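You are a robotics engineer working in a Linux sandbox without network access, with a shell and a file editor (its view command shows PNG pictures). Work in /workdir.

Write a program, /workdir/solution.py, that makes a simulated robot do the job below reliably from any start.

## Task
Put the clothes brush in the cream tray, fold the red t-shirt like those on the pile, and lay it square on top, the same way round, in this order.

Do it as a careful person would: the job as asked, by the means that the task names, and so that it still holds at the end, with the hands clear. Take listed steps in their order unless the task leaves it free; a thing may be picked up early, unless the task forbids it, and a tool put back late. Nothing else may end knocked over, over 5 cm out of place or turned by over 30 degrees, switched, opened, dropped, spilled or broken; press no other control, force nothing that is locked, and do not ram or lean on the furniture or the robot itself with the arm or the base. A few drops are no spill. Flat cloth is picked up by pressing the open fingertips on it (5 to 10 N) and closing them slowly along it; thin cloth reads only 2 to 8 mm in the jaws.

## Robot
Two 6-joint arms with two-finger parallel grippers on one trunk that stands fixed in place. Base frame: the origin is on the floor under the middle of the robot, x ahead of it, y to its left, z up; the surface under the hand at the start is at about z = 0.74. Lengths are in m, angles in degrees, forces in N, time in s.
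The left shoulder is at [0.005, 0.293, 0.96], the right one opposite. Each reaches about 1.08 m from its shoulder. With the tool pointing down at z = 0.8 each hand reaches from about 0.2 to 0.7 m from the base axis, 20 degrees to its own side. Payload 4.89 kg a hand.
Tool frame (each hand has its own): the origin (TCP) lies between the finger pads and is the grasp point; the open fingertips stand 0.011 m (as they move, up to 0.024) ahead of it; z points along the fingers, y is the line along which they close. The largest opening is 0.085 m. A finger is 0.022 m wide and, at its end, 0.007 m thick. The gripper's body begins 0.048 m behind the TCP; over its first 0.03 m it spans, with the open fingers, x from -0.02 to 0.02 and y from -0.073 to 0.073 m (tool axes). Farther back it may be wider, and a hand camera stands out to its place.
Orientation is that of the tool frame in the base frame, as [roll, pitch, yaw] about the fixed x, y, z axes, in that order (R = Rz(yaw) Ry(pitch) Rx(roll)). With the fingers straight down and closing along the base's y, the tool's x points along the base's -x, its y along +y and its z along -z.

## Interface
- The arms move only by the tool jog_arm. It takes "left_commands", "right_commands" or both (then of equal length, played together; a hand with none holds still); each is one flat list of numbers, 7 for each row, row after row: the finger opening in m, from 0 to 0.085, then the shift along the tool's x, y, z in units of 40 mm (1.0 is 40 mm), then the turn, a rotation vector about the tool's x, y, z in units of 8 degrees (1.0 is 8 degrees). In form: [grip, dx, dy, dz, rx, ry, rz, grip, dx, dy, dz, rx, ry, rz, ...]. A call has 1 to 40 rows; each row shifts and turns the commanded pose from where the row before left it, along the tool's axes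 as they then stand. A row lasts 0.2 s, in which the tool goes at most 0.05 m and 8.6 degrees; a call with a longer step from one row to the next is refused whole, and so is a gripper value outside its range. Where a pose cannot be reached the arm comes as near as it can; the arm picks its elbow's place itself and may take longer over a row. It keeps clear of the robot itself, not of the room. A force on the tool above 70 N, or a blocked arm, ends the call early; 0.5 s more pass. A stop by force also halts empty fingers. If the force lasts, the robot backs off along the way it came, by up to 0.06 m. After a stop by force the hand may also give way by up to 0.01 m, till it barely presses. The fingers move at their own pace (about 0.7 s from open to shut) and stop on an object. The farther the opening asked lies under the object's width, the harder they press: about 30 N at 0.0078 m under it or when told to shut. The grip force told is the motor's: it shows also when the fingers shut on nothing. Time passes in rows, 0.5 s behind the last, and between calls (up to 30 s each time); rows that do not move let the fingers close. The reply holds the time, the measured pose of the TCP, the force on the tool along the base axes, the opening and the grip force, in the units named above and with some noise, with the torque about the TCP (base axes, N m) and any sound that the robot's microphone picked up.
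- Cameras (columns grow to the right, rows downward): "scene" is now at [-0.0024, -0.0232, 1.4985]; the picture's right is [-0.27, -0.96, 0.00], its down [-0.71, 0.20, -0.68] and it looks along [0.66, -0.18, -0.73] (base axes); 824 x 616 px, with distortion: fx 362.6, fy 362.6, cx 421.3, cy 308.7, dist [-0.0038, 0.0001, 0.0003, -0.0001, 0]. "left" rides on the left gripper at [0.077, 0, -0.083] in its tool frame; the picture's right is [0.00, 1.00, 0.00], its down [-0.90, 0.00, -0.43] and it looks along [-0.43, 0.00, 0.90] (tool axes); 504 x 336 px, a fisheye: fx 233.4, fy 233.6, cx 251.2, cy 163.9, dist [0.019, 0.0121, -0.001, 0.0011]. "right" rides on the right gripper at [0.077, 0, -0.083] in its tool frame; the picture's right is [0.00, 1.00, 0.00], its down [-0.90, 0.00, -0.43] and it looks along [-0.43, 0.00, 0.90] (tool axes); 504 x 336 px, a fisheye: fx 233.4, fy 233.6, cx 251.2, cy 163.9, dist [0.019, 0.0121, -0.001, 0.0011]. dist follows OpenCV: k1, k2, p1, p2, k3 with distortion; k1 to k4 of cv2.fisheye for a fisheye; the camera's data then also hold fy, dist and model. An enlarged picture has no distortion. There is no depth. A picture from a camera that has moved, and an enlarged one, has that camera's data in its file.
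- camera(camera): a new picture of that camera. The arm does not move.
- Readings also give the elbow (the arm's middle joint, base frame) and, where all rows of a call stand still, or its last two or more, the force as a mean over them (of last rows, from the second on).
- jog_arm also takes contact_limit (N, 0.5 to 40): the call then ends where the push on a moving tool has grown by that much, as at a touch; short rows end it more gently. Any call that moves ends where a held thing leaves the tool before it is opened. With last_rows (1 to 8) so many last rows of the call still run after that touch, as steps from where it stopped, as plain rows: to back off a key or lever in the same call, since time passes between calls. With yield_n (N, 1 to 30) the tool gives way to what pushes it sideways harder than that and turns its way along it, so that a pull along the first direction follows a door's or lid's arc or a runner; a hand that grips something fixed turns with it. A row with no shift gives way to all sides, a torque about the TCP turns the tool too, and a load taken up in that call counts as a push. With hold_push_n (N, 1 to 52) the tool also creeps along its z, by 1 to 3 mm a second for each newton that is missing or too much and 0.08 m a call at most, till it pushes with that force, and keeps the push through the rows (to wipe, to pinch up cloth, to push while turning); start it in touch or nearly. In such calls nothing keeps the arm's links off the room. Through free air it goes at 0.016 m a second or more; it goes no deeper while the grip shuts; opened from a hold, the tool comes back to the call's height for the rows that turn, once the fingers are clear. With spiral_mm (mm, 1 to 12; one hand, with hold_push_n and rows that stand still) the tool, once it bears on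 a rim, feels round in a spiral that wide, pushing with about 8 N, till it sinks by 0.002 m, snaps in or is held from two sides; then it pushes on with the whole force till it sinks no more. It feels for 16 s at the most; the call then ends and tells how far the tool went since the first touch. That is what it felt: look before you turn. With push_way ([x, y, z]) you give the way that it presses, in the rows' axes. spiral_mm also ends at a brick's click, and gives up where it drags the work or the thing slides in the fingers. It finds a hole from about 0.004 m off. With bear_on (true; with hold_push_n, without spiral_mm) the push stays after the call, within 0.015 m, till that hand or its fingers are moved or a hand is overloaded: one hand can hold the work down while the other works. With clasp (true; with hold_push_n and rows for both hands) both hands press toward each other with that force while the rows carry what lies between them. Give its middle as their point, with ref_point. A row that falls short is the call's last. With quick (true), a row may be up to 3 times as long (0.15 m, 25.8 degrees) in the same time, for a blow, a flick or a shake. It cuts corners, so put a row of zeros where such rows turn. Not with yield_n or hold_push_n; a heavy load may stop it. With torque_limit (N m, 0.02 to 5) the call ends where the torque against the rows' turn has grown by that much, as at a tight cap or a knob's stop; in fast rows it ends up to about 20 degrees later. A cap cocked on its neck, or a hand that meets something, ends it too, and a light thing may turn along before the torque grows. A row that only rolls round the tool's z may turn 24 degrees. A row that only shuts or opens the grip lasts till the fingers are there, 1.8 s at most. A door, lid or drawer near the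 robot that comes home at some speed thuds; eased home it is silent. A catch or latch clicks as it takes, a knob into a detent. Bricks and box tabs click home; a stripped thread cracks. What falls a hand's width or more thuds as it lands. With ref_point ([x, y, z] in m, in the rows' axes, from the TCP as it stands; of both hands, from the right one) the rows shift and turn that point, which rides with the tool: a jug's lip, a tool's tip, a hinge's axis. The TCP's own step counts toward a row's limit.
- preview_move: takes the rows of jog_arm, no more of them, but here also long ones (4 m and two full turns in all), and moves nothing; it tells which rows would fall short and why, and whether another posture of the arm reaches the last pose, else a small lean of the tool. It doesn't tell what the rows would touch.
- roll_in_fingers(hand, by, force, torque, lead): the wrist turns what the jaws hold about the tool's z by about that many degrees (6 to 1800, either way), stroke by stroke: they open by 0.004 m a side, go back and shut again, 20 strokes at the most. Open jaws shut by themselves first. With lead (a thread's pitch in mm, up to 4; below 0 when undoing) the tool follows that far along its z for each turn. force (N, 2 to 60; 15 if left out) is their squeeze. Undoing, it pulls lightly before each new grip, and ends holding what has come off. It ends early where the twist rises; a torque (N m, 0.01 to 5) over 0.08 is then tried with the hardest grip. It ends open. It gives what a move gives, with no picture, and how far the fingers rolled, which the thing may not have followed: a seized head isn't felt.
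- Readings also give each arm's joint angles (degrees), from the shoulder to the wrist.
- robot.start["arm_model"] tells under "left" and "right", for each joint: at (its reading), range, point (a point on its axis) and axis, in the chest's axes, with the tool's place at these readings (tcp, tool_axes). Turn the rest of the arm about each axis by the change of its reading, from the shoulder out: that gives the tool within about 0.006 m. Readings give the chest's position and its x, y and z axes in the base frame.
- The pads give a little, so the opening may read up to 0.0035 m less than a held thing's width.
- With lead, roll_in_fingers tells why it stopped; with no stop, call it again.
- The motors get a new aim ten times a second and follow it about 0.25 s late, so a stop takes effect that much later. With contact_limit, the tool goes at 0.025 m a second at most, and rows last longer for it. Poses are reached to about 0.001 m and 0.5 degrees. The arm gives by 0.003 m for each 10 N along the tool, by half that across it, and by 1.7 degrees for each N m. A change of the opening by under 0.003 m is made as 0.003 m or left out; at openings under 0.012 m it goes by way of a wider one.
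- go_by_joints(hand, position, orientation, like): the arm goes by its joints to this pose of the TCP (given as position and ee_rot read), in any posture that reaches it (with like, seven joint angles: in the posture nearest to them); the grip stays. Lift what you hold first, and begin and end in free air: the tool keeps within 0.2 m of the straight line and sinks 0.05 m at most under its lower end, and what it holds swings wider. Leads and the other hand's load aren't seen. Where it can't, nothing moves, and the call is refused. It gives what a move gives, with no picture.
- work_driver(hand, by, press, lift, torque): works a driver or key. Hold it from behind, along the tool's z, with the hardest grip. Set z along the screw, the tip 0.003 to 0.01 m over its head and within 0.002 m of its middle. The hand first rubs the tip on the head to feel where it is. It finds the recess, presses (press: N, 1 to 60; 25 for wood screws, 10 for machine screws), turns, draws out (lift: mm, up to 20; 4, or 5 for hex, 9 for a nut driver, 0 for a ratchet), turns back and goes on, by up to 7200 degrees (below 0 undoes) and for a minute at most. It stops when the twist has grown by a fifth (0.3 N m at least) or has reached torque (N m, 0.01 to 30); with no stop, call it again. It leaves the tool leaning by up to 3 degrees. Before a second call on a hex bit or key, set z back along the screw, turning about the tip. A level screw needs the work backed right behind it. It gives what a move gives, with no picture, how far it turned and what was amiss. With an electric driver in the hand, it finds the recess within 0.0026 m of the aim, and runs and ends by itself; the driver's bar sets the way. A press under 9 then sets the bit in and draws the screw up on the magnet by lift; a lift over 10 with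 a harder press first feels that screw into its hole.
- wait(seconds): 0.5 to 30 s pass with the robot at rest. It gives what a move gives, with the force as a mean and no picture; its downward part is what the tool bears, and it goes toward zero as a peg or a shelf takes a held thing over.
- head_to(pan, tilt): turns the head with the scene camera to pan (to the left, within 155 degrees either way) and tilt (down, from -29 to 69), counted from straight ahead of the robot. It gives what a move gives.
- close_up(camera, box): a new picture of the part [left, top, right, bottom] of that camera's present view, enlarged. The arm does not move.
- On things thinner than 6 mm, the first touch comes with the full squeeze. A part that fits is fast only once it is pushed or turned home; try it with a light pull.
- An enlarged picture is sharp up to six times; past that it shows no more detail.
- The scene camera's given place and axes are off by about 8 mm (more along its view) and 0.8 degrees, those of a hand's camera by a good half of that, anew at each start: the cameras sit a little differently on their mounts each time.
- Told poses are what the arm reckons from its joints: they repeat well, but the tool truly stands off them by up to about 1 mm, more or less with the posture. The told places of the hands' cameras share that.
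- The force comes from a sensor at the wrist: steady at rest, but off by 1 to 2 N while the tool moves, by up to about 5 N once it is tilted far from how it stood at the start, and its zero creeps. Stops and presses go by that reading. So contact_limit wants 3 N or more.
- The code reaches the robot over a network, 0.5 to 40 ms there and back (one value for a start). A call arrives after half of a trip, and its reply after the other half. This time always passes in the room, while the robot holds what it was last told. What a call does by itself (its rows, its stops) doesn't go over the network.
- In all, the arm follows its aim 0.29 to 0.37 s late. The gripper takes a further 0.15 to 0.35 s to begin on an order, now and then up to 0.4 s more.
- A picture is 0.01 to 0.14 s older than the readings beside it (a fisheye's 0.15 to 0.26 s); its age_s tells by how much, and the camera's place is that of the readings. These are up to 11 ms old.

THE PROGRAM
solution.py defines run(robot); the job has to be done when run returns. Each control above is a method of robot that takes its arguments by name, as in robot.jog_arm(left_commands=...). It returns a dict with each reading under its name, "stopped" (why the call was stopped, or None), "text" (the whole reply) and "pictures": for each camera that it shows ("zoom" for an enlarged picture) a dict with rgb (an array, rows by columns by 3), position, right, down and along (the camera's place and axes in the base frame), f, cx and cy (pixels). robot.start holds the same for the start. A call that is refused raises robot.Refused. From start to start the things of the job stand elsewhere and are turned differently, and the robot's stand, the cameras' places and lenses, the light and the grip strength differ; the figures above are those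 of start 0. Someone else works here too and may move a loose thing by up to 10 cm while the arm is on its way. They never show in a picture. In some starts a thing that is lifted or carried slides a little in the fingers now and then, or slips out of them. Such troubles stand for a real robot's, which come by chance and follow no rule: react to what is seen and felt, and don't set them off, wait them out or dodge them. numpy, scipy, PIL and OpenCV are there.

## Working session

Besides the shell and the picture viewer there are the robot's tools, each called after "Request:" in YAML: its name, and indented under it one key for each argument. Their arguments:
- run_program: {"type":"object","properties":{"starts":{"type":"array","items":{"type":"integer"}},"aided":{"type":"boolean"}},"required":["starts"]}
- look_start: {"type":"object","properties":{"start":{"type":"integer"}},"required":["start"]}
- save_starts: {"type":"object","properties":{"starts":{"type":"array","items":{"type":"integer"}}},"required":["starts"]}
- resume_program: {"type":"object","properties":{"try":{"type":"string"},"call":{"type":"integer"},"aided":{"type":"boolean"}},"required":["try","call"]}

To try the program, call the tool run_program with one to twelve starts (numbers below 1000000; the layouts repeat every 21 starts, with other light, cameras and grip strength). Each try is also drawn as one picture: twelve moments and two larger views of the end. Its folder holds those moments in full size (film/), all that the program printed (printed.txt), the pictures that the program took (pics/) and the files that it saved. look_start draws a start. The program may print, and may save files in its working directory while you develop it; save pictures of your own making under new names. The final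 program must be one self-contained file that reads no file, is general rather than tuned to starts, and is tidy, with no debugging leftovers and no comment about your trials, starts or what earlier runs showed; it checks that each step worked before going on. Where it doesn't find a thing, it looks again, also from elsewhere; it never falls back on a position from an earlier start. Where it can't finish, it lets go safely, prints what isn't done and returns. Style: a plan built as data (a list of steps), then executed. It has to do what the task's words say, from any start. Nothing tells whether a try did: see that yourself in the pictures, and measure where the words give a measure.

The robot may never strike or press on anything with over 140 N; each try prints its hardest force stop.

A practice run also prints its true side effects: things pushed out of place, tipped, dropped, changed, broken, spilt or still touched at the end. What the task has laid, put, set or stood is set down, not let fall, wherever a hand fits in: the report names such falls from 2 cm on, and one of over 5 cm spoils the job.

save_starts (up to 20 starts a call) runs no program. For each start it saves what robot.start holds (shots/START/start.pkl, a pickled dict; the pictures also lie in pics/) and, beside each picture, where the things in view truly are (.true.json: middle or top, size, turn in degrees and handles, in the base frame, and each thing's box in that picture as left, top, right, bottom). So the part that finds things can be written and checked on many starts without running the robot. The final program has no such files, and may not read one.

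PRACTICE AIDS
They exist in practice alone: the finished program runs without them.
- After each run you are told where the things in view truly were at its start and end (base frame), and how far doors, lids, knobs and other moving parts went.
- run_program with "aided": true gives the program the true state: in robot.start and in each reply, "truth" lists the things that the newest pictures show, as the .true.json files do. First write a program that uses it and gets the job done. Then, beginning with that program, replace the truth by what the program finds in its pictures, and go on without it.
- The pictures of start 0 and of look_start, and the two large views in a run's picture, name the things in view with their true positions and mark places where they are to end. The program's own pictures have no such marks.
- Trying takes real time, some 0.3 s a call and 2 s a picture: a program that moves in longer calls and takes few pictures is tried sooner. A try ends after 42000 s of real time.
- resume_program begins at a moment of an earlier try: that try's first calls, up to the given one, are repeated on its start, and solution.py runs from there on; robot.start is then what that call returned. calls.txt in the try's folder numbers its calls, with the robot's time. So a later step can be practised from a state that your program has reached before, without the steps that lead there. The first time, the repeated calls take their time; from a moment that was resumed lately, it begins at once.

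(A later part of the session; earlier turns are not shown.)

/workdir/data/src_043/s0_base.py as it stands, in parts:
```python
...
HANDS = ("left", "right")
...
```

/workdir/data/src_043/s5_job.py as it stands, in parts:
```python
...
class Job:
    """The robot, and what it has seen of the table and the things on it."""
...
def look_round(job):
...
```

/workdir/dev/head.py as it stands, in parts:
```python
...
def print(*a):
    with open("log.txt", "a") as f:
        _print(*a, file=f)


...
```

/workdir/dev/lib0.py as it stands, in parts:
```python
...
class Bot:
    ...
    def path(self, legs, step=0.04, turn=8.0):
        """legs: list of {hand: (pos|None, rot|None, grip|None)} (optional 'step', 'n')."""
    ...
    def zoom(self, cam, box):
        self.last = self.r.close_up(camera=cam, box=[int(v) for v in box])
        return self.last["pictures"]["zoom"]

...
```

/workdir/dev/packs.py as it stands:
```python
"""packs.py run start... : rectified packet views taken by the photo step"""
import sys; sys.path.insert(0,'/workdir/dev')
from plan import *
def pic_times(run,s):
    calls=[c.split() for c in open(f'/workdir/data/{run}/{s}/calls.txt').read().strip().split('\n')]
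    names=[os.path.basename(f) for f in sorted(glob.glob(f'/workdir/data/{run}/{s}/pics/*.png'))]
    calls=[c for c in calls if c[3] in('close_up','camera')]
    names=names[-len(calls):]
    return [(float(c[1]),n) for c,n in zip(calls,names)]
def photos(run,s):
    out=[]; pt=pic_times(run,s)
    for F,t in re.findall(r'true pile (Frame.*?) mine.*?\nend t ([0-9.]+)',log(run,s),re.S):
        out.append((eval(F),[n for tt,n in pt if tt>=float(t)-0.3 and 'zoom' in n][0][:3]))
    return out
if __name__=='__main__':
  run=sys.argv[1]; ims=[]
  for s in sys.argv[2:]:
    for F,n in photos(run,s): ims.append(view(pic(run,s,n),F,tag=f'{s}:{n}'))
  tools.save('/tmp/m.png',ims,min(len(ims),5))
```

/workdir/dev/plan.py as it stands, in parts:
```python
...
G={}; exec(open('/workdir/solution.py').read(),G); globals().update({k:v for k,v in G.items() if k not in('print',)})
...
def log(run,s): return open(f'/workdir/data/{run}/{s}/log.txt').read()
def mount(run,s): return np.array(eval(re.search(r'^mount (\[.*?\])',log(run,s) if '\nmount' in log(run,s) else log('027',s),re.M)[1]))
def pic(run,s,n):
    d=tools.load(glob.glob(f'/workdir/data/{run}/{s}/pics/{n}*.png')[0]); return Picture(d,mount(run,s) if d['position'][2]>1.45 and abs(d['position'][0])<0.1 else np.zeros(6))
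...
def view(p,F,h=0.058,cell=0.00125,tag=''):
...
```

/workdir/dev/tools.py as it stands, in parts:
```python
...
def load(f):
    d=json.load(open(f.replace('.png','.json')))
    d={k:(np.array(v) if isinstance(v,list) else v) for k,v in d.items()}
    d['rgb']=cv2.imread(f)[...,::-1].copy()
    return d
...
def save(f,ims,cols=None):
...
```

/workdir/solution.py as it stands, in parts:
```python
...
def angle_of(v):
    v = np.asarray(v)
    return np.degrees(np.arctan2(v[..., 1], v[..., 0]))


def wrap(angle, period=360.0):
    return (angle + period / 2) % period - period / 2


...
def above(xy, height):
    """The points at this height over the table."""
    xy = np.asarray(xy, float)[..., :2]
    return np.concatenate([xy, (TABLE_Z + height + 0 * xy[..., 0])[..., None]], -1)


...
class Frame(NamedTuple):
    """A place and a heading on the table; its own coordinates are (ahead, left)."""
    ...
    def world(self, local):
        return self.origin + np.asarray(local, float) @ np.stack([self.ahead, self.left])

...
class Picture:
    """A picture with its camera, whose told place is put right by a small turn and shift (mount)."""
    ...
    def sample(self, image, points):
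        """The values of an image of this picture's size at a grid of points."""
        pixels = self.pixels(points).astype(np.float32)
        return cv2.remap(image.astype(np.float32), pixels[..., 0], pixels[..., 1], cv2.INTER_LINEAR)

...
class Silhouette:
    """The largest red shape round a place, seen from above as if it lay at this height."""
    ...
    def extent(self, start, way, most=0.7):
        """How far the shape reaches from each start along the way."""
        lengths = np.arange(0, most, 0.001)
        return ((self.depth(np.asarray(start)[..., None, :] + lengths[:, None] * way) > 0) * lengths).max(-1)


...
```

View /tmp/ends44.png

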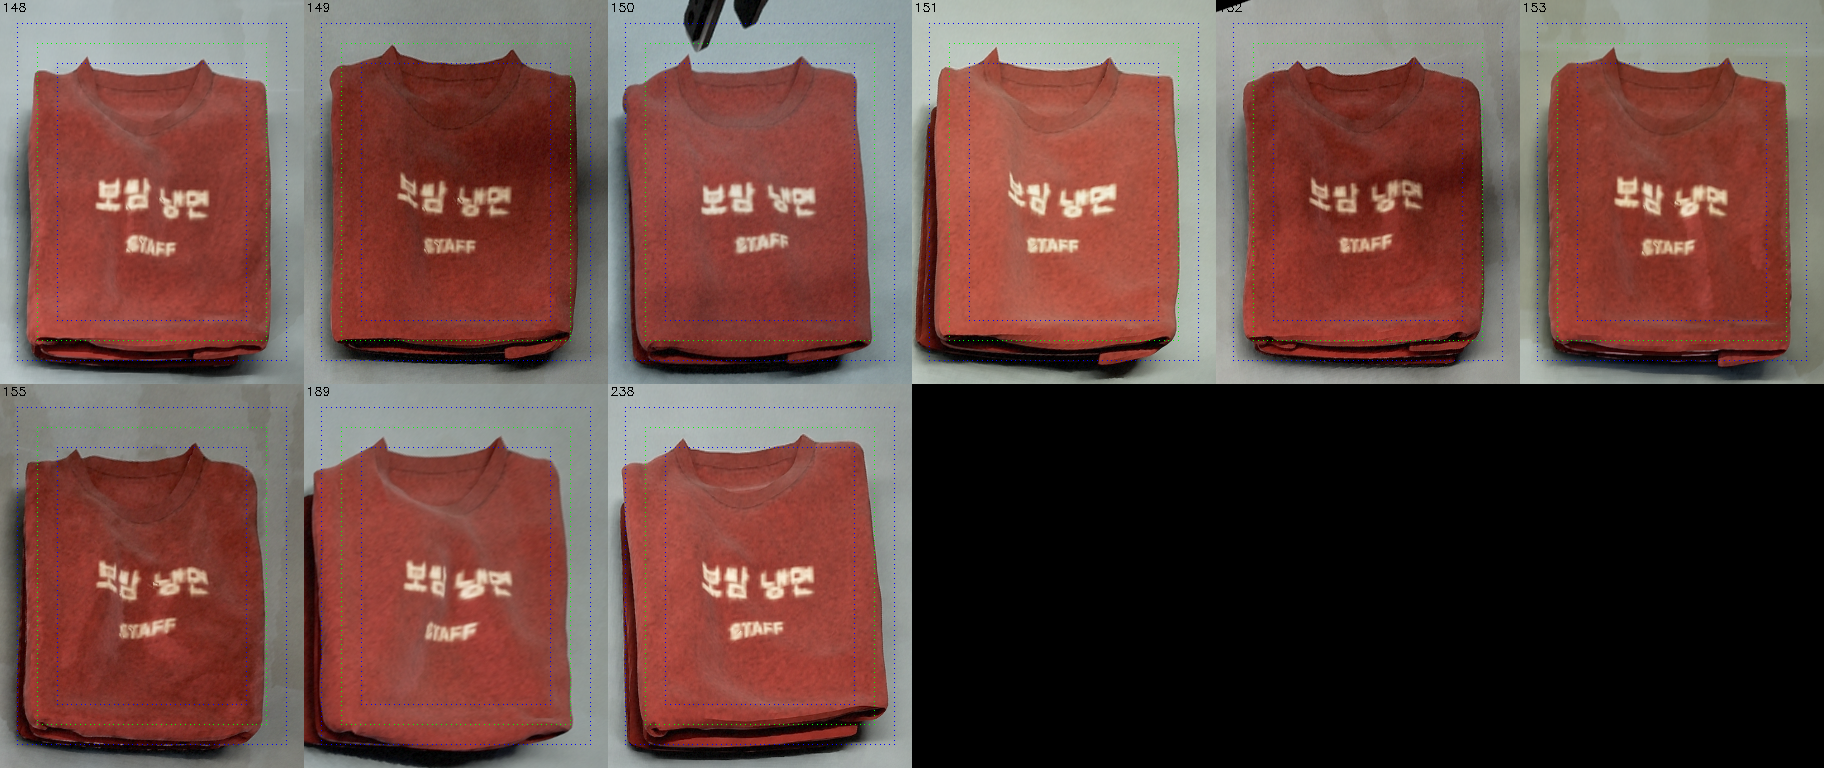

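View /tmp/h.png

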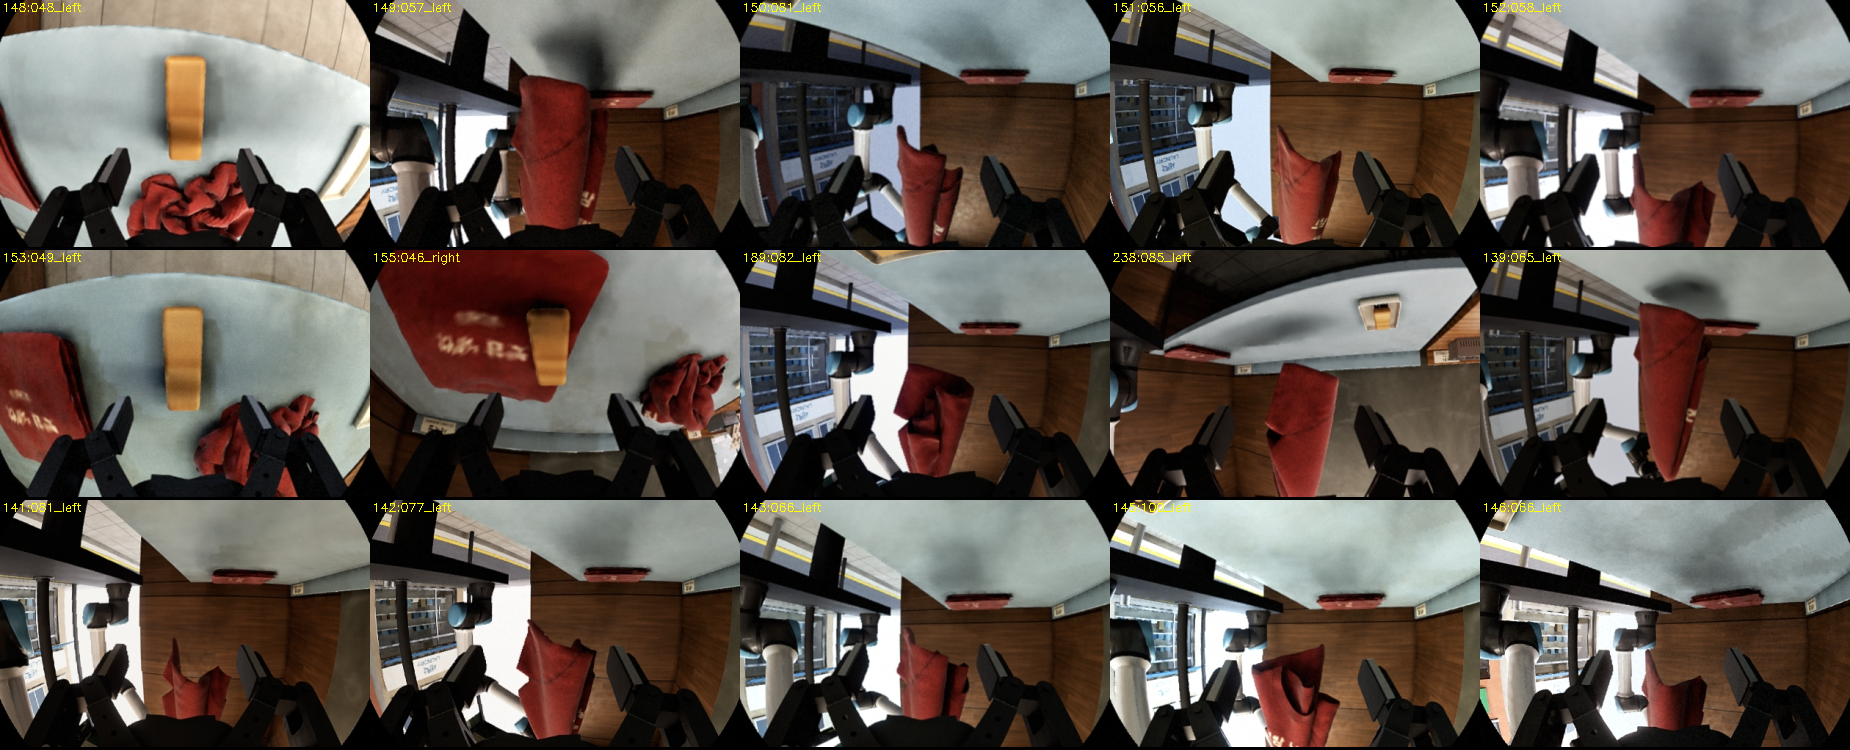

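```bash
cd /workdir && cat > /tmp/two.py <<'E'
import sys; sys.path.insert(0,'/workdir/dev')
from plan import *
ims=[]
for run,s,yaw in (('044','189',6),('044','238',-42),('043','138',22),('043','135',-16)):
    fs=sorted(glob.glob(f'/workdir/data/{run}/{s}/pics/*zoom.png')); n=[int(os.path.basename(f)[:3]) for f in fs]
    k=max(i for i in range(1,len(n)) if n[i]-n[i-1]>18); p=Picture(tools.load(fs[k]))
    h,w=p.shape; d=p.axes@np.array([(w/2-p.data['cx'])/p.data['f'],(h/2-p.data['cy'])/p.data['f'],1]); c=(p.position+d*(0.78-p.position[2])/d[2])[:2]
    sh=Silhouette(p,c,height=0.045,half=0.35)
    (x,y),(a,b),t=cv2.minAreaRect((sh.points*1000).astype(np.float32)); t=yaw+wrap(t-yaw,90)
    print(s,n[k],'outline of shirt and pile together %.3f x %.3f'%(max(a,b)/1000,min(a,b)/1000),'yaw %.0f'%t)
    ims.append(view(p,Frame(np.array([x,y])/1000,t),h=0.045,cell=0.0009,tag=s))
tools.save('/tmp/m.png',ims,4)
E
python3 /tmp/two.py; cmp solution.py data/solution_043.py && echo "solution.py unchanged"; grep -nE "open\(|import os|pickle|truth|# DEV" solution.py | head
```

```text
189 185 outline of shirt and pile together 0.395 x 0.307 yaw 11
238 369 outline of shirt and pile together 0.388 x 0.313 yaw -43
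138 204 outline of shirt and pile together 0.386 x 0.300 yaw 24
135 181 outline of shirt and pile together 0.396 x 0.298 yaw -14
solution.py unchanged
```

View /tmp/m.png

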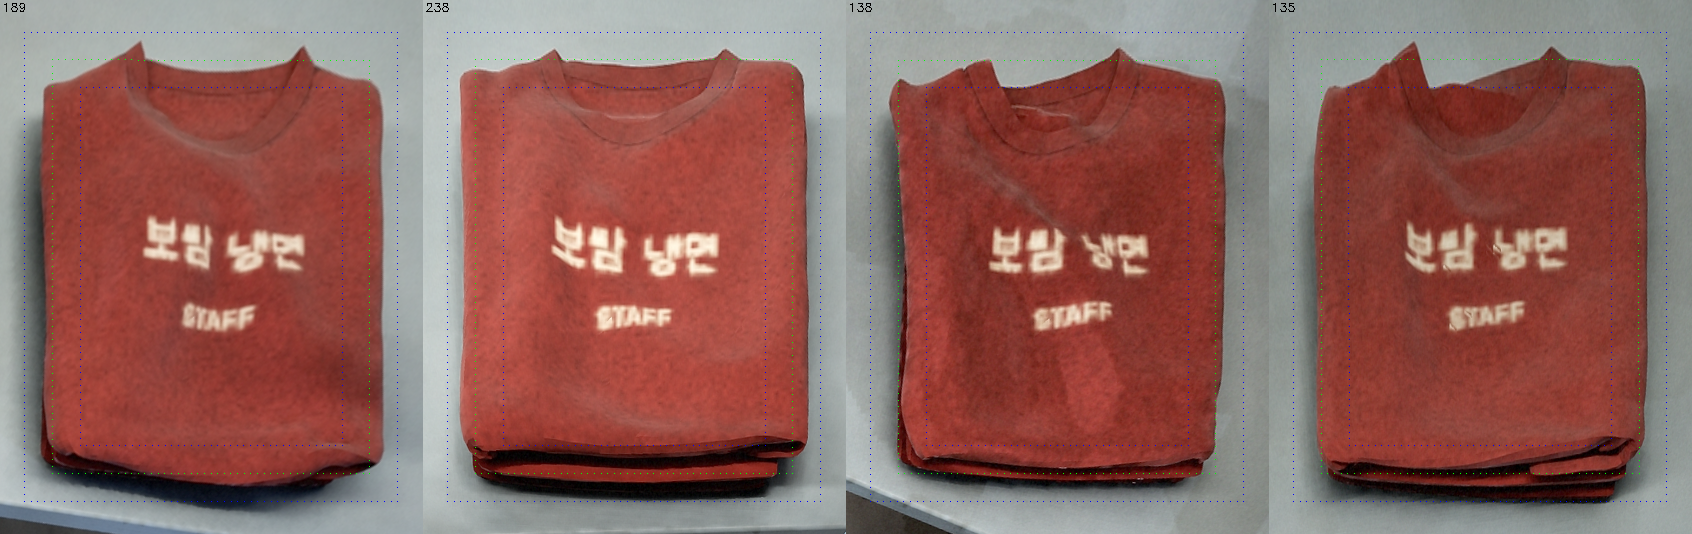

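```bash
cd /workdir && cmp solution.py data/solution_043.py && cat > dev/size.py <<'E'
import sys; sys.path.insert(0,'/workdir/dev')
from packs import *
def measure(p,c,yaw,h):
    sh=Silhouette(p,c,height=h,half=0.35)
    (x,y),(a,b),t=cv2.minAreaRect((sh.points*1000).astype(np.float32)); F=Frame(np.array([x,y])/1000,yaw+wrap(t-yaw,90))
    st=F.world([(s,0) for s in np.linspace(-0.14,0.13,15)])
    w=sh.extent(st,F.left,0.25)+sh.extent(st,-F.left,0.25)
    return 'box %.3f x %.3f  width median %.3f max %.3f  bearing %.0f'%(max(a,b)/1000,min(a,b)/1000,np.median(w),w.max(),wrap(angle_of(F.origin)-F.yaw))
Y={135:-14,136:-9,137:18,138:23,139:-14,140:-9,141:9,142:7,143:5,144:11,145:0,146:9,148:0,149:-6,150:-6,151:2,152:-11,153:-5,155:8,189:9,238:-43}
for s,yaw in Y.items():
    run='043' if s<147 else '044'
    fs=sorted(glob.glob(f'/workdir/data/{run}/{s}/pics/*zoom.png')); n=[int(os.path.basename(f)[:3]) for f in fs]
    k=max(i for i in range(1,len(n)) if n[i]-n[i-1]>18); p=Picture(tools.load(fs[k]))
    h,w=p.shape; d=p.axes@np.array([(w/2-p.data['cx'])/p.data['f'],(h/2-p.data['cy'])/p.data['f'],1]); c=(p.position+d*(0.78-p.position[2])/d[2])[:2]
    print(s,measure(p,c,yaw,0.052))
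print('calibrated dev runs')
for run in ('038','042'):
  for s in sorted(os.listdir(f'/workdir/data/{run}'),key=int):
    for F,n in photos(run,s)[-1:]:
        C=np.array(eval(re.findall(r'^end t.*\n.*(\[\[[^\[]*\], \[[^\[]*\], \[[^\[]*\], \[[^\[]*\]\])$',log(run,s),re.M)[-1]))
        print(run,s,measure(pic(run,s,n),F.origin,F.yaw,0.052),'| true corner span %.3f x %.3f'%tuple(np.ptp(C,axis=0)),'left %.3f right %.3f'%(C[:,1].max(),C[:,1].min()))
E
python3 dev/size.py
```

```text
135 box 0.394 x 0.296  width median 0.292 max 0.294  bearing -12
136 box 0.404 x 0.307  width median 0.300 max 0.305  bearing -13
137 box 0.398 x 0.315  width median 0.309 max 0.314  bearing -28
138 box 0.382 x 0.297  width median 0.285 max 0.294  bearing -32
139 box 0.389 x 0.300  width median 0.297 max 0.298  bearing -10
140 box 0.381 x 0.301  width median 0.296 max 0.298  bearing -25
141 box 0.363 x 0.298  width median 0.292 max 0.293  bearing -31
142 box 0.385 x 0.303  width median 0.294 max 0.303  bearing -25
143 box 0.392 x 0.298  width median 0.292 max 0.298  bearing -19
144 box 0.369 x 0.309  width median 0.305 max 0.308  bearing -35
145 box 0.382 x 0.300  width median 0.296 max 0.298  bearing -32
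146 box 0.381 x 0.314  width median 0.307 max 0.311  bearing -44
148 box 0.378 x 0.303  width median 0.299 max 0.304  bearing -22
149 box 0.379 x 0.311  width median 0.306 max 0.309  bearing -23
150 box 0.388 x 0.294  width median 0.289 max 0.294  bearing -27
151 box 0.376 x 0.299  width median 0.295 max 0.297  bearing -23
152 box 0.378 x 0.304  width median 0.294 max 0.302  bearing -17
153 box 0.396 x 0.303  width median 0.300 max 0.302  bearing -19
155 box 0.382 x 0.300  width median 0.295 max 0.298  bearing -33
189 box 0.391 x 0.304  width median 0.301 max 0.302  bearing -37
238 box 0.384 x 0.309  width median 0.305 max 0.308  bearing -6
calibrated dev runs
038 92 box 0.387 x 0.302  width median 0.297 max 0.298  bearing -31 | true corner span 0.339 x 0.302 left 0.162 right -0.140
038 94 box 0.384 x 0.300  width median 0.297 max 0.300  bearing -15 | true corner span 0.336 x 0.296 left 0.151 right -0.145
038 97 box 0.387 x 0.298  width median 0.294 max 0.296  bearing -12 | true corner span 0.327 x 0.298 left 0.151 right -0.147
038 99 box 0.380 x 0.301  width median 0.295 max 0.298  bearing -29 | true corner span 0.336 x 0.285 left 0.147 right -0.138
038 100 box 0.387 x 0.304  width median 0.302 max 0.303  bearing -25 | true corner span 0.351 x 0.297 left 0.150 right -0.147
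038 102 box 0.383 x 0.299  width median 0.295 max 0.298  bearing -35 | true corner span 0.333 x 0.292 left 0.159 right -0.133
038 103 box 0.375 x 0.299  width median 0.294 max 0.296  bearing -32 | true corner span 0.350 x 0.296 left 0.156 right -0.140
038 105 box 0.375 x 0.311  width median 0.302 max 0.306  bearing -36 | true corner span 0.347 x 0.301 left 0.159 right -0.142
038 116 box 0.373 x 0.306  width median 0.301 max 0.305  bearing -25 | true corner span 0.348 x 0.298 left 0.151 right -0.147
042 0 box 0.385 x 0.305  width median 0.301 max 0.302  bearing -38 | true corner span 0.336 x 0.299 left 0.154 right -0.145
042 7 box 0.394 x 0.313  width median 0.298 max 0.312  bearing -7 | true corner span 0.351 x 0.291 left 0.146 right -0.145
042 21 box 0.393 x 0.309  width median 0.301 max 0.305  bearing -36 | true corner span 0.347 x 0.304 left 0.160 right -0.144
042 28 box 0.397 x 0.321  width median 0.304 max 0.318  bearing -2 | true corner span 0.351 x 0.290 left 0.144 right -0.146
042 154 box 0.399 x 0.305  width median 0.302 max 0.304  bearing -9 | true corner span 0.349 x 0.294 left 0.148 right -0.146
042 168 box 0.403 x 0.307  width median 0.299 max 0.305  bearing -40 | true corner span 0.353 x 0.294 left 0.153 right -0.141
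042 175 box 0.411 x 0.320  width median 0.309 max 0.319  bearing -7 | true corner span 0.337 x 0.296 left 0.148 right -0.148
042 196 box 0.390 x 0.311  width median 0.303 max 0.309  bearing -4 | true corner span 0.341 x 0.302 left 0.149 right -0.153
```

```bash
cd /workdir && cat > dev/size2.py <<'E'
import sys; sys.path.insert(0,'/workdir/dev')
from packs import *
G['print']=lambda *a,**k:None
def centre(p):
    h,w=p.shape; d=p.axes@np.array([(w/2-p.data['cx'])/p.data['f'],(h/2-p.data['cy'])/p.data['f'],1]); return (p.position+d*(0.78-p.position[2])/d[2])[:2]
def measure(p,c,yaw,h=0.052):
    sh=Silhouette(p,c,height=h,half=0.35)
    (x,y),(a,b),t=cv2.minAreaRect((sh.points*1000).astype(np.float32)); F=Frame(np.array([x,y])/1000,yaw+wrap(t-yaw,90))
    st=F.world([(s,0) for s in np.linspace(-0.14,0.13,15)]); w=sh.extent(st,F.left,0.25)+sh.extent(st,-F.left,0.25)
    return F,max(a,b)/1000,min(a,b)/1000,np.median(w)
def spread(p,F):
    a,l=np.meshgrid(np.arange(-0.125,0.055,0.0005),np.arange(-0.105,0.105,0.0005),indexing='ij')
    g=p.sample(p.data['rgb'][...,1],above(F.world(np.stack([a,l],-1)),0.039)); lo,hi=np.median(g),np.percentile(g,99)
    m=g>(lo+hi)/2; lab,n=ndimage.label(m); rim=np.unique(np.r_[lab[0],lab[-1],lab[:,0],lab[:,-1]]); m&=~np.isin(lab,rim)
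    return np.sqrt(np.linalg.eigvalsh(np.cov(a[m],l[m])))
def pair(run,s,mnt):
    fs=sorted(glob.glob(f'/workdir/data/{run}/{s}/pics/*zoom.png')); n=[int(os.path.basename(f)[:3]) for f in fs]
    k=max(i for i in range(1,len(n)) if n[i]-n[i-1]>18); return Picture(tools.load(fs[k]),mnt),Picture(tools.load(fs[k-2]),mnt)
ref=[]
for run in ('038','042'):
  for s in os.listdir(f'/workdir/data/{run}'):
    for T,n in photos(run,s)[-1:]:
        p,b=pair(run,s,mount(run,s)); ref.append(spread(b,measure(p,T.origin,T.yaw)[0]))
ref=np.array(ref); R=np.median(ref,0); print('reference spread',R.round(5),'scatter %',(100*1.48*np.median(abs(ref/R-1),0)).round(2))
Y={135:-14,136:-9,137:18,138:23,139:-14,140:-9,141:9,142:7,143:5,144:11,145:0,146:9,148:0,149:-6,150:-6,151:2,152:-11,153:-5,155:8,189:9,238:-43}
for s,yaw in Y.items():
    p,b=pair('043' if s<147 else '044',s,np.zeros(6)); F,L,W,w=measure(p,centre(p),yaw); k=spread(b,F)/R
    print(s,'scale %.3f %.3f'%tuple(k),'-> box %.3f x %.3f, median width %.3f'%(L/k[0],W/k[1],w/k[1]))
E
python3 dev/size2.py; cmp solution.py data/solution_043.py && echo unchanged
```

```text
reference spread [0.023 0.04 ] scatter % [5.73 1.44]
135 scale 1.016 1.004 -> box 0.388 x 0.294, median width 0.291
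136 scale 1.034 1.018 -> box 0.391 x 0.301, median width 0.295
137 scale 1.066 1.002 -> box 0.373 x 0.315, median width 0.308
138 scale 0.977 1.008 -> box 0.391 x 0.295, median width 0.283
139 scale 1.025 1.007 -> box 0.379 x 0.298, median width 0.295
140 scale 0.887 1.025 -> box 0.430 x 0.293, median width 0.289
141 scale 0.921 0.989 -> box 0.394 x 0.302, median width 0.295
142 scale 0.965 1.004 -> box 0.399 x 0.301, median width 0.293
143 scale 0.930 1.003 -> box 0.422 x 0.297, median width 0.291
144 scale 0.955 1.013 -> box 0.387 x 0.305, median width 0.301
145 scale 0.955 1.025 -> box 0.400 x 0.293, median width 0.289
146 scale 1.030 0.980 -> box 0.370 x 0.320, median width 0.313
148 scale 1.014 1.000 -> box 0.372 x 0.303, median width 0.299
149 scale 1.070 0.984 -> box 0.354 x 0.316, median width 0.311
150 scale 0.937 1.015 -> box 0.414 x 0.290, median width 0.285
151 scale 1.048 0.981 -> box 0.359 x 0.305, median width 0.301
152 scale 0.885 1.006 -> box 0.427 x 0.302, median width 0.292
153 scale 0.987 1.004 -> box 0.402 x 0.302, median width 0.299
155 scale 0.959 1.013 -> box 0.399 x 0.296, median width 0.291
189 scale 0.958 1.028 -> box 0.408 x 0.296, median width 0.293
238 scale 1.024 1.017 -> box 0.375 x 0.304, median width 0.300
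unchanged
```

Request:
save_starts:
  starts: [136,137,138,139,140,141,142,143,144,145,146,148,149,150,151,152,153,155,189,238]

```text
shots/136: start.pkl, pics/000_scene.true.json, pics/000_right.true.json, pics/000_left.true.json
shots/137: start.pkl, pics/000_scene.true.json, pics/000_right.true.json, pics/000_left.true.json
shots/138: start.pkl, pics/000_scene.true.json, pics/000_right.true.json, pics/000_left.true.json
shots/139: start.pkl, pics/000_scene.true.json, pics/000_right.true.json, pics/000_left.true.json
shots/140: start.pkl, pics/000_scene.true.json, pics/000_right.true.json, pics/000_left.true.json
shots/141: start.pkl, pics/000_scene.true.json, pics/000_right.true.json, pics/000_left.true.json
shots/142: start.pkl, pics/000_scene.true.json, pics/000_right.true.json, pics/000_left.true.json
shots/143: start.pkl, pics/000_scene.true.json, pics/000_right.true.json, pics/000_left.true.json
shots/144: start.pkl, pics/000_scene.true.json, pics/000_right.true.json, pics/000_left.true.json
shots/145: start.pkl, pics/000_scene.true.json, pics/000_right.true.json, pics/000_left.true.json
shots/146: start.pkl, pics/000_scene.true.json, pics/000_right.true.json, pics/000_left.true.json
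shots/148: start.pkl, pics/000_scene.true.json, pics/000_right.true.json, pics/000_left.true.json
shots/149: start.pkl, pics/000_scene.true.json, pics/000_right.true.json, pics/000_left.true.json
shots/150: start.pkl, pics/000_scene.true.json, pics/000_right.true.json, pics/000_left.true.json
shots/151: start.pkl, pics/000_scene.true.json, pics/000_right.true.json, pics/000_left.true.json
shots/152: start.pkl, pics/000_scene.true.json, pics/000_right.true.json, pics/000_left.true.json
shots/153: start.pkl, pics/000_scene.true.json, pics/000_right.true.json, pics/000_left.true.json
shots/155: start.pkl, pics/000_scene.true.json, pics/000_right.true.json, pics/000_left.true.json
shots/189: start.pkl, pics/000_scene.true.json, pics/000_right.true.json, pics/000_left.true.json
shots/238: start.pkl, pics/000_scene.true.json, pics/000_right.true.json, pics/000_left.true.json
```

```bash
cd /workdir && cat dev/fake2.py | head -60; ls dev | tr '\n' ' '; sed -n '/^def load/,/^def /p' dev/tools.py | head -20
```

```text
"""Kinematics-only stand-in for catching errors before a slow run."""
import sys, os, pickle, json, runpy, time, numpy as np
from scipy.spatial.transform import Rotation as Rot
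G={}
exec(''.join(open('/workdir/dev/lib%d.py'%i).read() for i in range(5)),G)
class Refused(Exception): pass
class Fake:
    Refused=Refused
    def __init__(s,i):
        s.start=pickle.load(open(f'/workdir/shots/{i}/start.pkl','rb'))
        T={}
        for c in ['scene','left','right']:
            for t in json.load(open(f'/workdir/shots/{i}/pics/000_{c}.true.json'))['things']: T[t['name']]=t
        s.start['truth']=list(T.values()); s.st=dict(s.start); s.t=0
    def log(s,*a):
        with open('log.txt','a') as f: print(*a,file=f)
    def jog_arm(s,contact_limit=None,**kw):
        st=dict(s.st); st['stopped']=None
        tr={h:[(np.array(st[h+'_position']),Rot.from_euler('xyz',st[h+'_ee_rot'],degrees=True))] for h in ('left','right')}
        for h in ('left','right'):
            c=kw.get(h+'_commands')
            if c is None: continue
            c=np.array(c).reshape(-1,7); assert 1<=len(c)<=40
            if contact_limit and contact_limit<5: c=c[:max(1,len(c)//3)]; st['stopped']='the force on the tool changed'
            p=np.array(st[h+'_position']); R=Rot.from_euler('xyz',st[h+'_ee_rot'],degrees=True)
            for r in c:
                k=3 if kw.get('quick') else 1
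                assert np.linalg.norm(r[1:4])*0.04<=0.05*k and np.linalg.norm(r[4:])*8<=8.6*k and 0<=r[0]<=0.085, r
                p=p+R.apply(r[1:4]*0.04); R=R*Rot.from_rotvec(np.radians(r[4:]*8))
                q=G['ik'](h,p,R); tr[h].append((p,R))
                if q is None or q[1]>0.812 or q[0][2]>160 or abs(q[0][5])>172: s.log('   !! reach',h,p.round(2),q)
            st[h+'_position']=p.tolist(); st[h+'_ee_rot']=R.as_euler('xyz',degrees=True).tolist(); st[h+'_opening']=max(0.005,round(float(r[0]),3)); n=len(c)
            tipz=(p+R.apply([0,0,G['tip'](r[0])]))[2]-0.009*np.hypot(*R.apply([0,0,1.])[:2])
            st[h+'_wrist_force']=[0,0,round(max(0,(0.7435-tipz)*3300),1)]
        gs=[]
        for k in range(1,n+1):
            B=[G['body'](h,*tr[h][min(k,len(tr[h])-1)]) for h in tr]
            if B[0] is not None and B[1] is not None: gs.append((G['gap'](*B),k))
        if gs and min(gs)[0]<0.01: s.log('   !! arms',np.round(min(gs),3),'t',s.t,[tr[h][min(min(gs)[1],len(tr[h])-1)][0].round(2) for h in tr])
        s.t+=0.6+0.2*n; st['time']=round(s.t,1); s.st=st
        return st
    def camera(s,camera): return dict(s.start)
    def close_up(s,camera,box): return dict(s.start,pictures={'zoom':s.start['pictures'][camera]})
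    def head_to(s,pan,tilt): s.t+=1.1; return s.st
    def wait(s,seconds): return s.st
if __name__=='__main__':
    os.chdir('/tmp')
    for i in sys.argv[1:]:
        open('log.txt','w').close()
        print('--- start',i)
        try: runpy.run_path('/workdir/solution.py')['run'](Fake(int(i)))
        finally: print(open('log.txt').read())
at.py br.sh cmp.sh crop.py ds.sh e1.py e10.py e11.py e12.py e13.py e14.py e15.py e16.py e17.py e18.py e19.py e2.py e20.py e21.py e22.py e23.py e24.py e25.py e26.py e3.py e4.py e5.py e6.py e7.py e8.py e9.py ends.py fake.py fake2.py final.sh fit.py fl.sh hangs.py head.py keep.sh lay.py layouts.json layouts.py lg.sh lib0.py lib1.py lib2.py lib3.py lib4.py lib5.py mk.sh mk2.sh mont.py near.py packs.py plan.py res.sh restore.py scan7.py sites.py size.py size2.py st.py sub.py t7.py t8.py t9.py t_all.py t_check.py t_chk.py t_feat.py t_feat2.py t_find.py t_find2.py t_follow.py t_print.py t_set.py t_skew.py t_table.py t_top.py t_track.py t_tray.py t_way.py tools.py v.py x.sh def load(f):
    d=json.load(open(f.replace('.png','.json')))
    d={k:(np.array(v) if isinstance(v,list) else v) for k,v in d.items()}
    d['rgb']=cv2.imread(f)[...,::-1].copy()
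    return d
def gridview(f,z,x0,x1,y0,y1,res=0.001,grid=0.1):
```

```bash
cd /workdir && cat > dev/size3.py <<'E'
import sys, pickle; sys.path.insert(0,'/workdir/dev')
from packs import *
class Replay:
    class Refused(Exception): pass
    def __init__(s,run,i):
        s.start=pickle.load(open(f'/workdir/shots/{i}/start.pkl','rb')); s.st=dict(s.start,stopped=None,text='')
        s.fs=[f for f in sorted(glob.glob(f'/workdir/data/{run}/{i}/pics/*.png')) if '/000_' not in f]; s.k=0; s.last=None
    def jog_arm(s,**kw):
        st=s.st=dict(s.st)
        for h in HANDS:
            if h+'_commands' not in kw: continue
            p=np.array(st[h+'_position']); R=Rotation.from_euler('xyz',st[h+'_ee_rot'],degrees=True)
            for r in np.reshape(kw[h+'_commands'],(-1,7)): p=p+R.apply(r[1:4]*0.04); R=R*Rotation.from_rotvec(np.radians(r[4:]*8))
            st[h+'_position'],st[h+'_ee_rot'],st[h+'_opening']=p,R.as_euler('xyz',degrees=True),r[0]
        return st
    def head_to(s,**kw): return s.st
    def camera(s,camera):
        if 'scene' in s.fs[s.k]: s.last=s.fs[s.k]; s.k+=1
        return {'pictures':{camera:tools.load(s.last)}}
    def close_up(s,camera,box):
        while 'zoom' not in s.fs[s.k]: s.k+=1
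        s.k+=1; return {'pictures':{'zoom':tools.load(s.fs[s.k-1])}}
Y={136:-9,137:18,138:23,139:-14,140:-9,141:9,142:7,143:5,144:11,145:0,146:9,148:0,149:-6,150:-6,151:2,152:-11,153:-5,155:8,189:9,238:-43}
for s in map(int,sys.argv[1:]):
    run='043' if s<147 else '044'; job=Job(Replay(run,s))
    try: look_round(job)
    except Exception as e: print(s,'replay',repr(e)[:80])
    fs=sorted(glob.glob(f'/workdir/data/{run}/{s}/pics/*zoom.png')); n=[int(os.path.basename(f)[:3]) for f in fs]
    k=max(i for i in range(1,len(n)) if n[i]-n[i-1]>18); p=Picture(tools.load(fs[k]),job.eyes.mount)
    h,w=p.shape; d=p.axes@np.array([(w/2-p.data['cx'])/p.data['f'],(h/2-p.data['cy'])/p.data['f'],1]); c=(p.position+d*(0.78-p.position[2])/d[2])[:2]
    sh=Silhouette(p,c,height=0.052,half=0.35)
    (x,y),(a,b),t=cv2.minAreaRect((sh.points*1000).astype(np.float32)); F=Frame(np.array([x,y])/1000,Y[s]+wrap(t-Y[s],90))
    st=F.world([(u,0) for u in np.linspace(-0.14,0.13,15)]); w=sh.extent(st,F.left,0.25)+sh.extent(st,-F.left,0.25)
    print(s,'box %.3f x %.3f  width median %.3f max %.3f'%(max(a,b)/1000,min(a,b)/1000,np.median(w),w.max()),'tray',job.tray.origin.round(3),'pile',job.pile.origin.round(3))
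E
time (for s in 136 137 138 139 140 141 142 143 144 145 146 148 149 150 151 152 153 155 189 238; do echo $s; done | OMP_NUM_THREADS=1 timeout 200 xargs -P 4 -n 5 python3 dev/size3.py 2>&1 | sort | cut -c1-150)
```

```text
136 box 0.390 x 0.302  width median 0.294 max 0.300 tray [0.678 0.416] pile [ 0.836 -0.431]
137 box 0.386 x 0.313  width median 0.306 max 0.310 tray [0.65  0.479] pile [ 0.914 -0.377]
138 box 0.374 x 0.295  width median 0.284 max 0.293 tray [0.473 0.649] pile [ 0.582 -0.096]
139 box 0.385 x 0.298  width median 0.294 max 0.296 tray [0.656 0.358] pile [ 0.762 -0.471]
140 box 0.386 x 0.301  width median 0.296 max 0.299 tray [0.457 0.356] pile [ 0.635 -0.402]
141 box 0.378 x 0.305  width median 0.298 max 0.303 tray [0.514 0.417] pile [ 0.76  -0.385]
142 box 0.380 x 0.304  width median 0.295 max 0.303 tray [0.597 0.311] pile [ 0.794 -0.46 ]
143 box 0.393 x 0.300  width median 0.296 max 0.300 tray [0.613 0.584] pile [ 0.778 -0.201]
144 box 0.369 x 0.307  width median 0.303 max 0.306 tray [0.729 0.485] pile [ 0.729 -0.453]
145 box 0.385 x 0.297  width median 0.294 max 0.296 tray [0.506 0.414] pile [ 0.609 -0.453]
146 box 0.379 x 0.308  width median 0.303 max 0.307 tray [0.509 0.446] pile [ 0.544 -0.41 ]
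148 box 0.383 x 0.303  width median 0.299 max 0.304 tray [0.694 0.48 ] pile [ 0.763 -0.403]
149 box 0.369 x 0.305  width median 0.300 max 0.303 tray [0.581 0.55 ] pile [ 0.658 -0.355]
150 box 0.391 x 0.293  width median 0.288 max 0.292 tray [0.582 0.269] pile [ 0.647 -0.503]
151 box 0.383 x 0.300  width median 0.295 max 0.299 tray [0.628 0.335] pile [ 0.839 -0.549]
152 box 0.379 x 0.305  width median 0.297 max 0.303 tray [0.557 0.569] pile [ 0.634 -0.345]
153 box 0.398 x 0.304  width median 0.300 max 0.303 tray [0.756 0.371] pile [ 0.728 -0.403]
155 box 0.388 x 0.302  width median 0.297 max 0.300 tray [0.554 0.393] pile [ 0.704 -0.438]
189 box 0.387 x 0.299  width median 0.296 max 0.297 tray [0.584 0.167] pile [ 0.74  -0.713]
238 box 0.377 x 0.304  width median 0.299 max 0.303 tray [ 0.835 -0.144] pile [ 0.295 -0.806]
real	0m24.616s
user	0m41.276s
sys	0m2.960s
```

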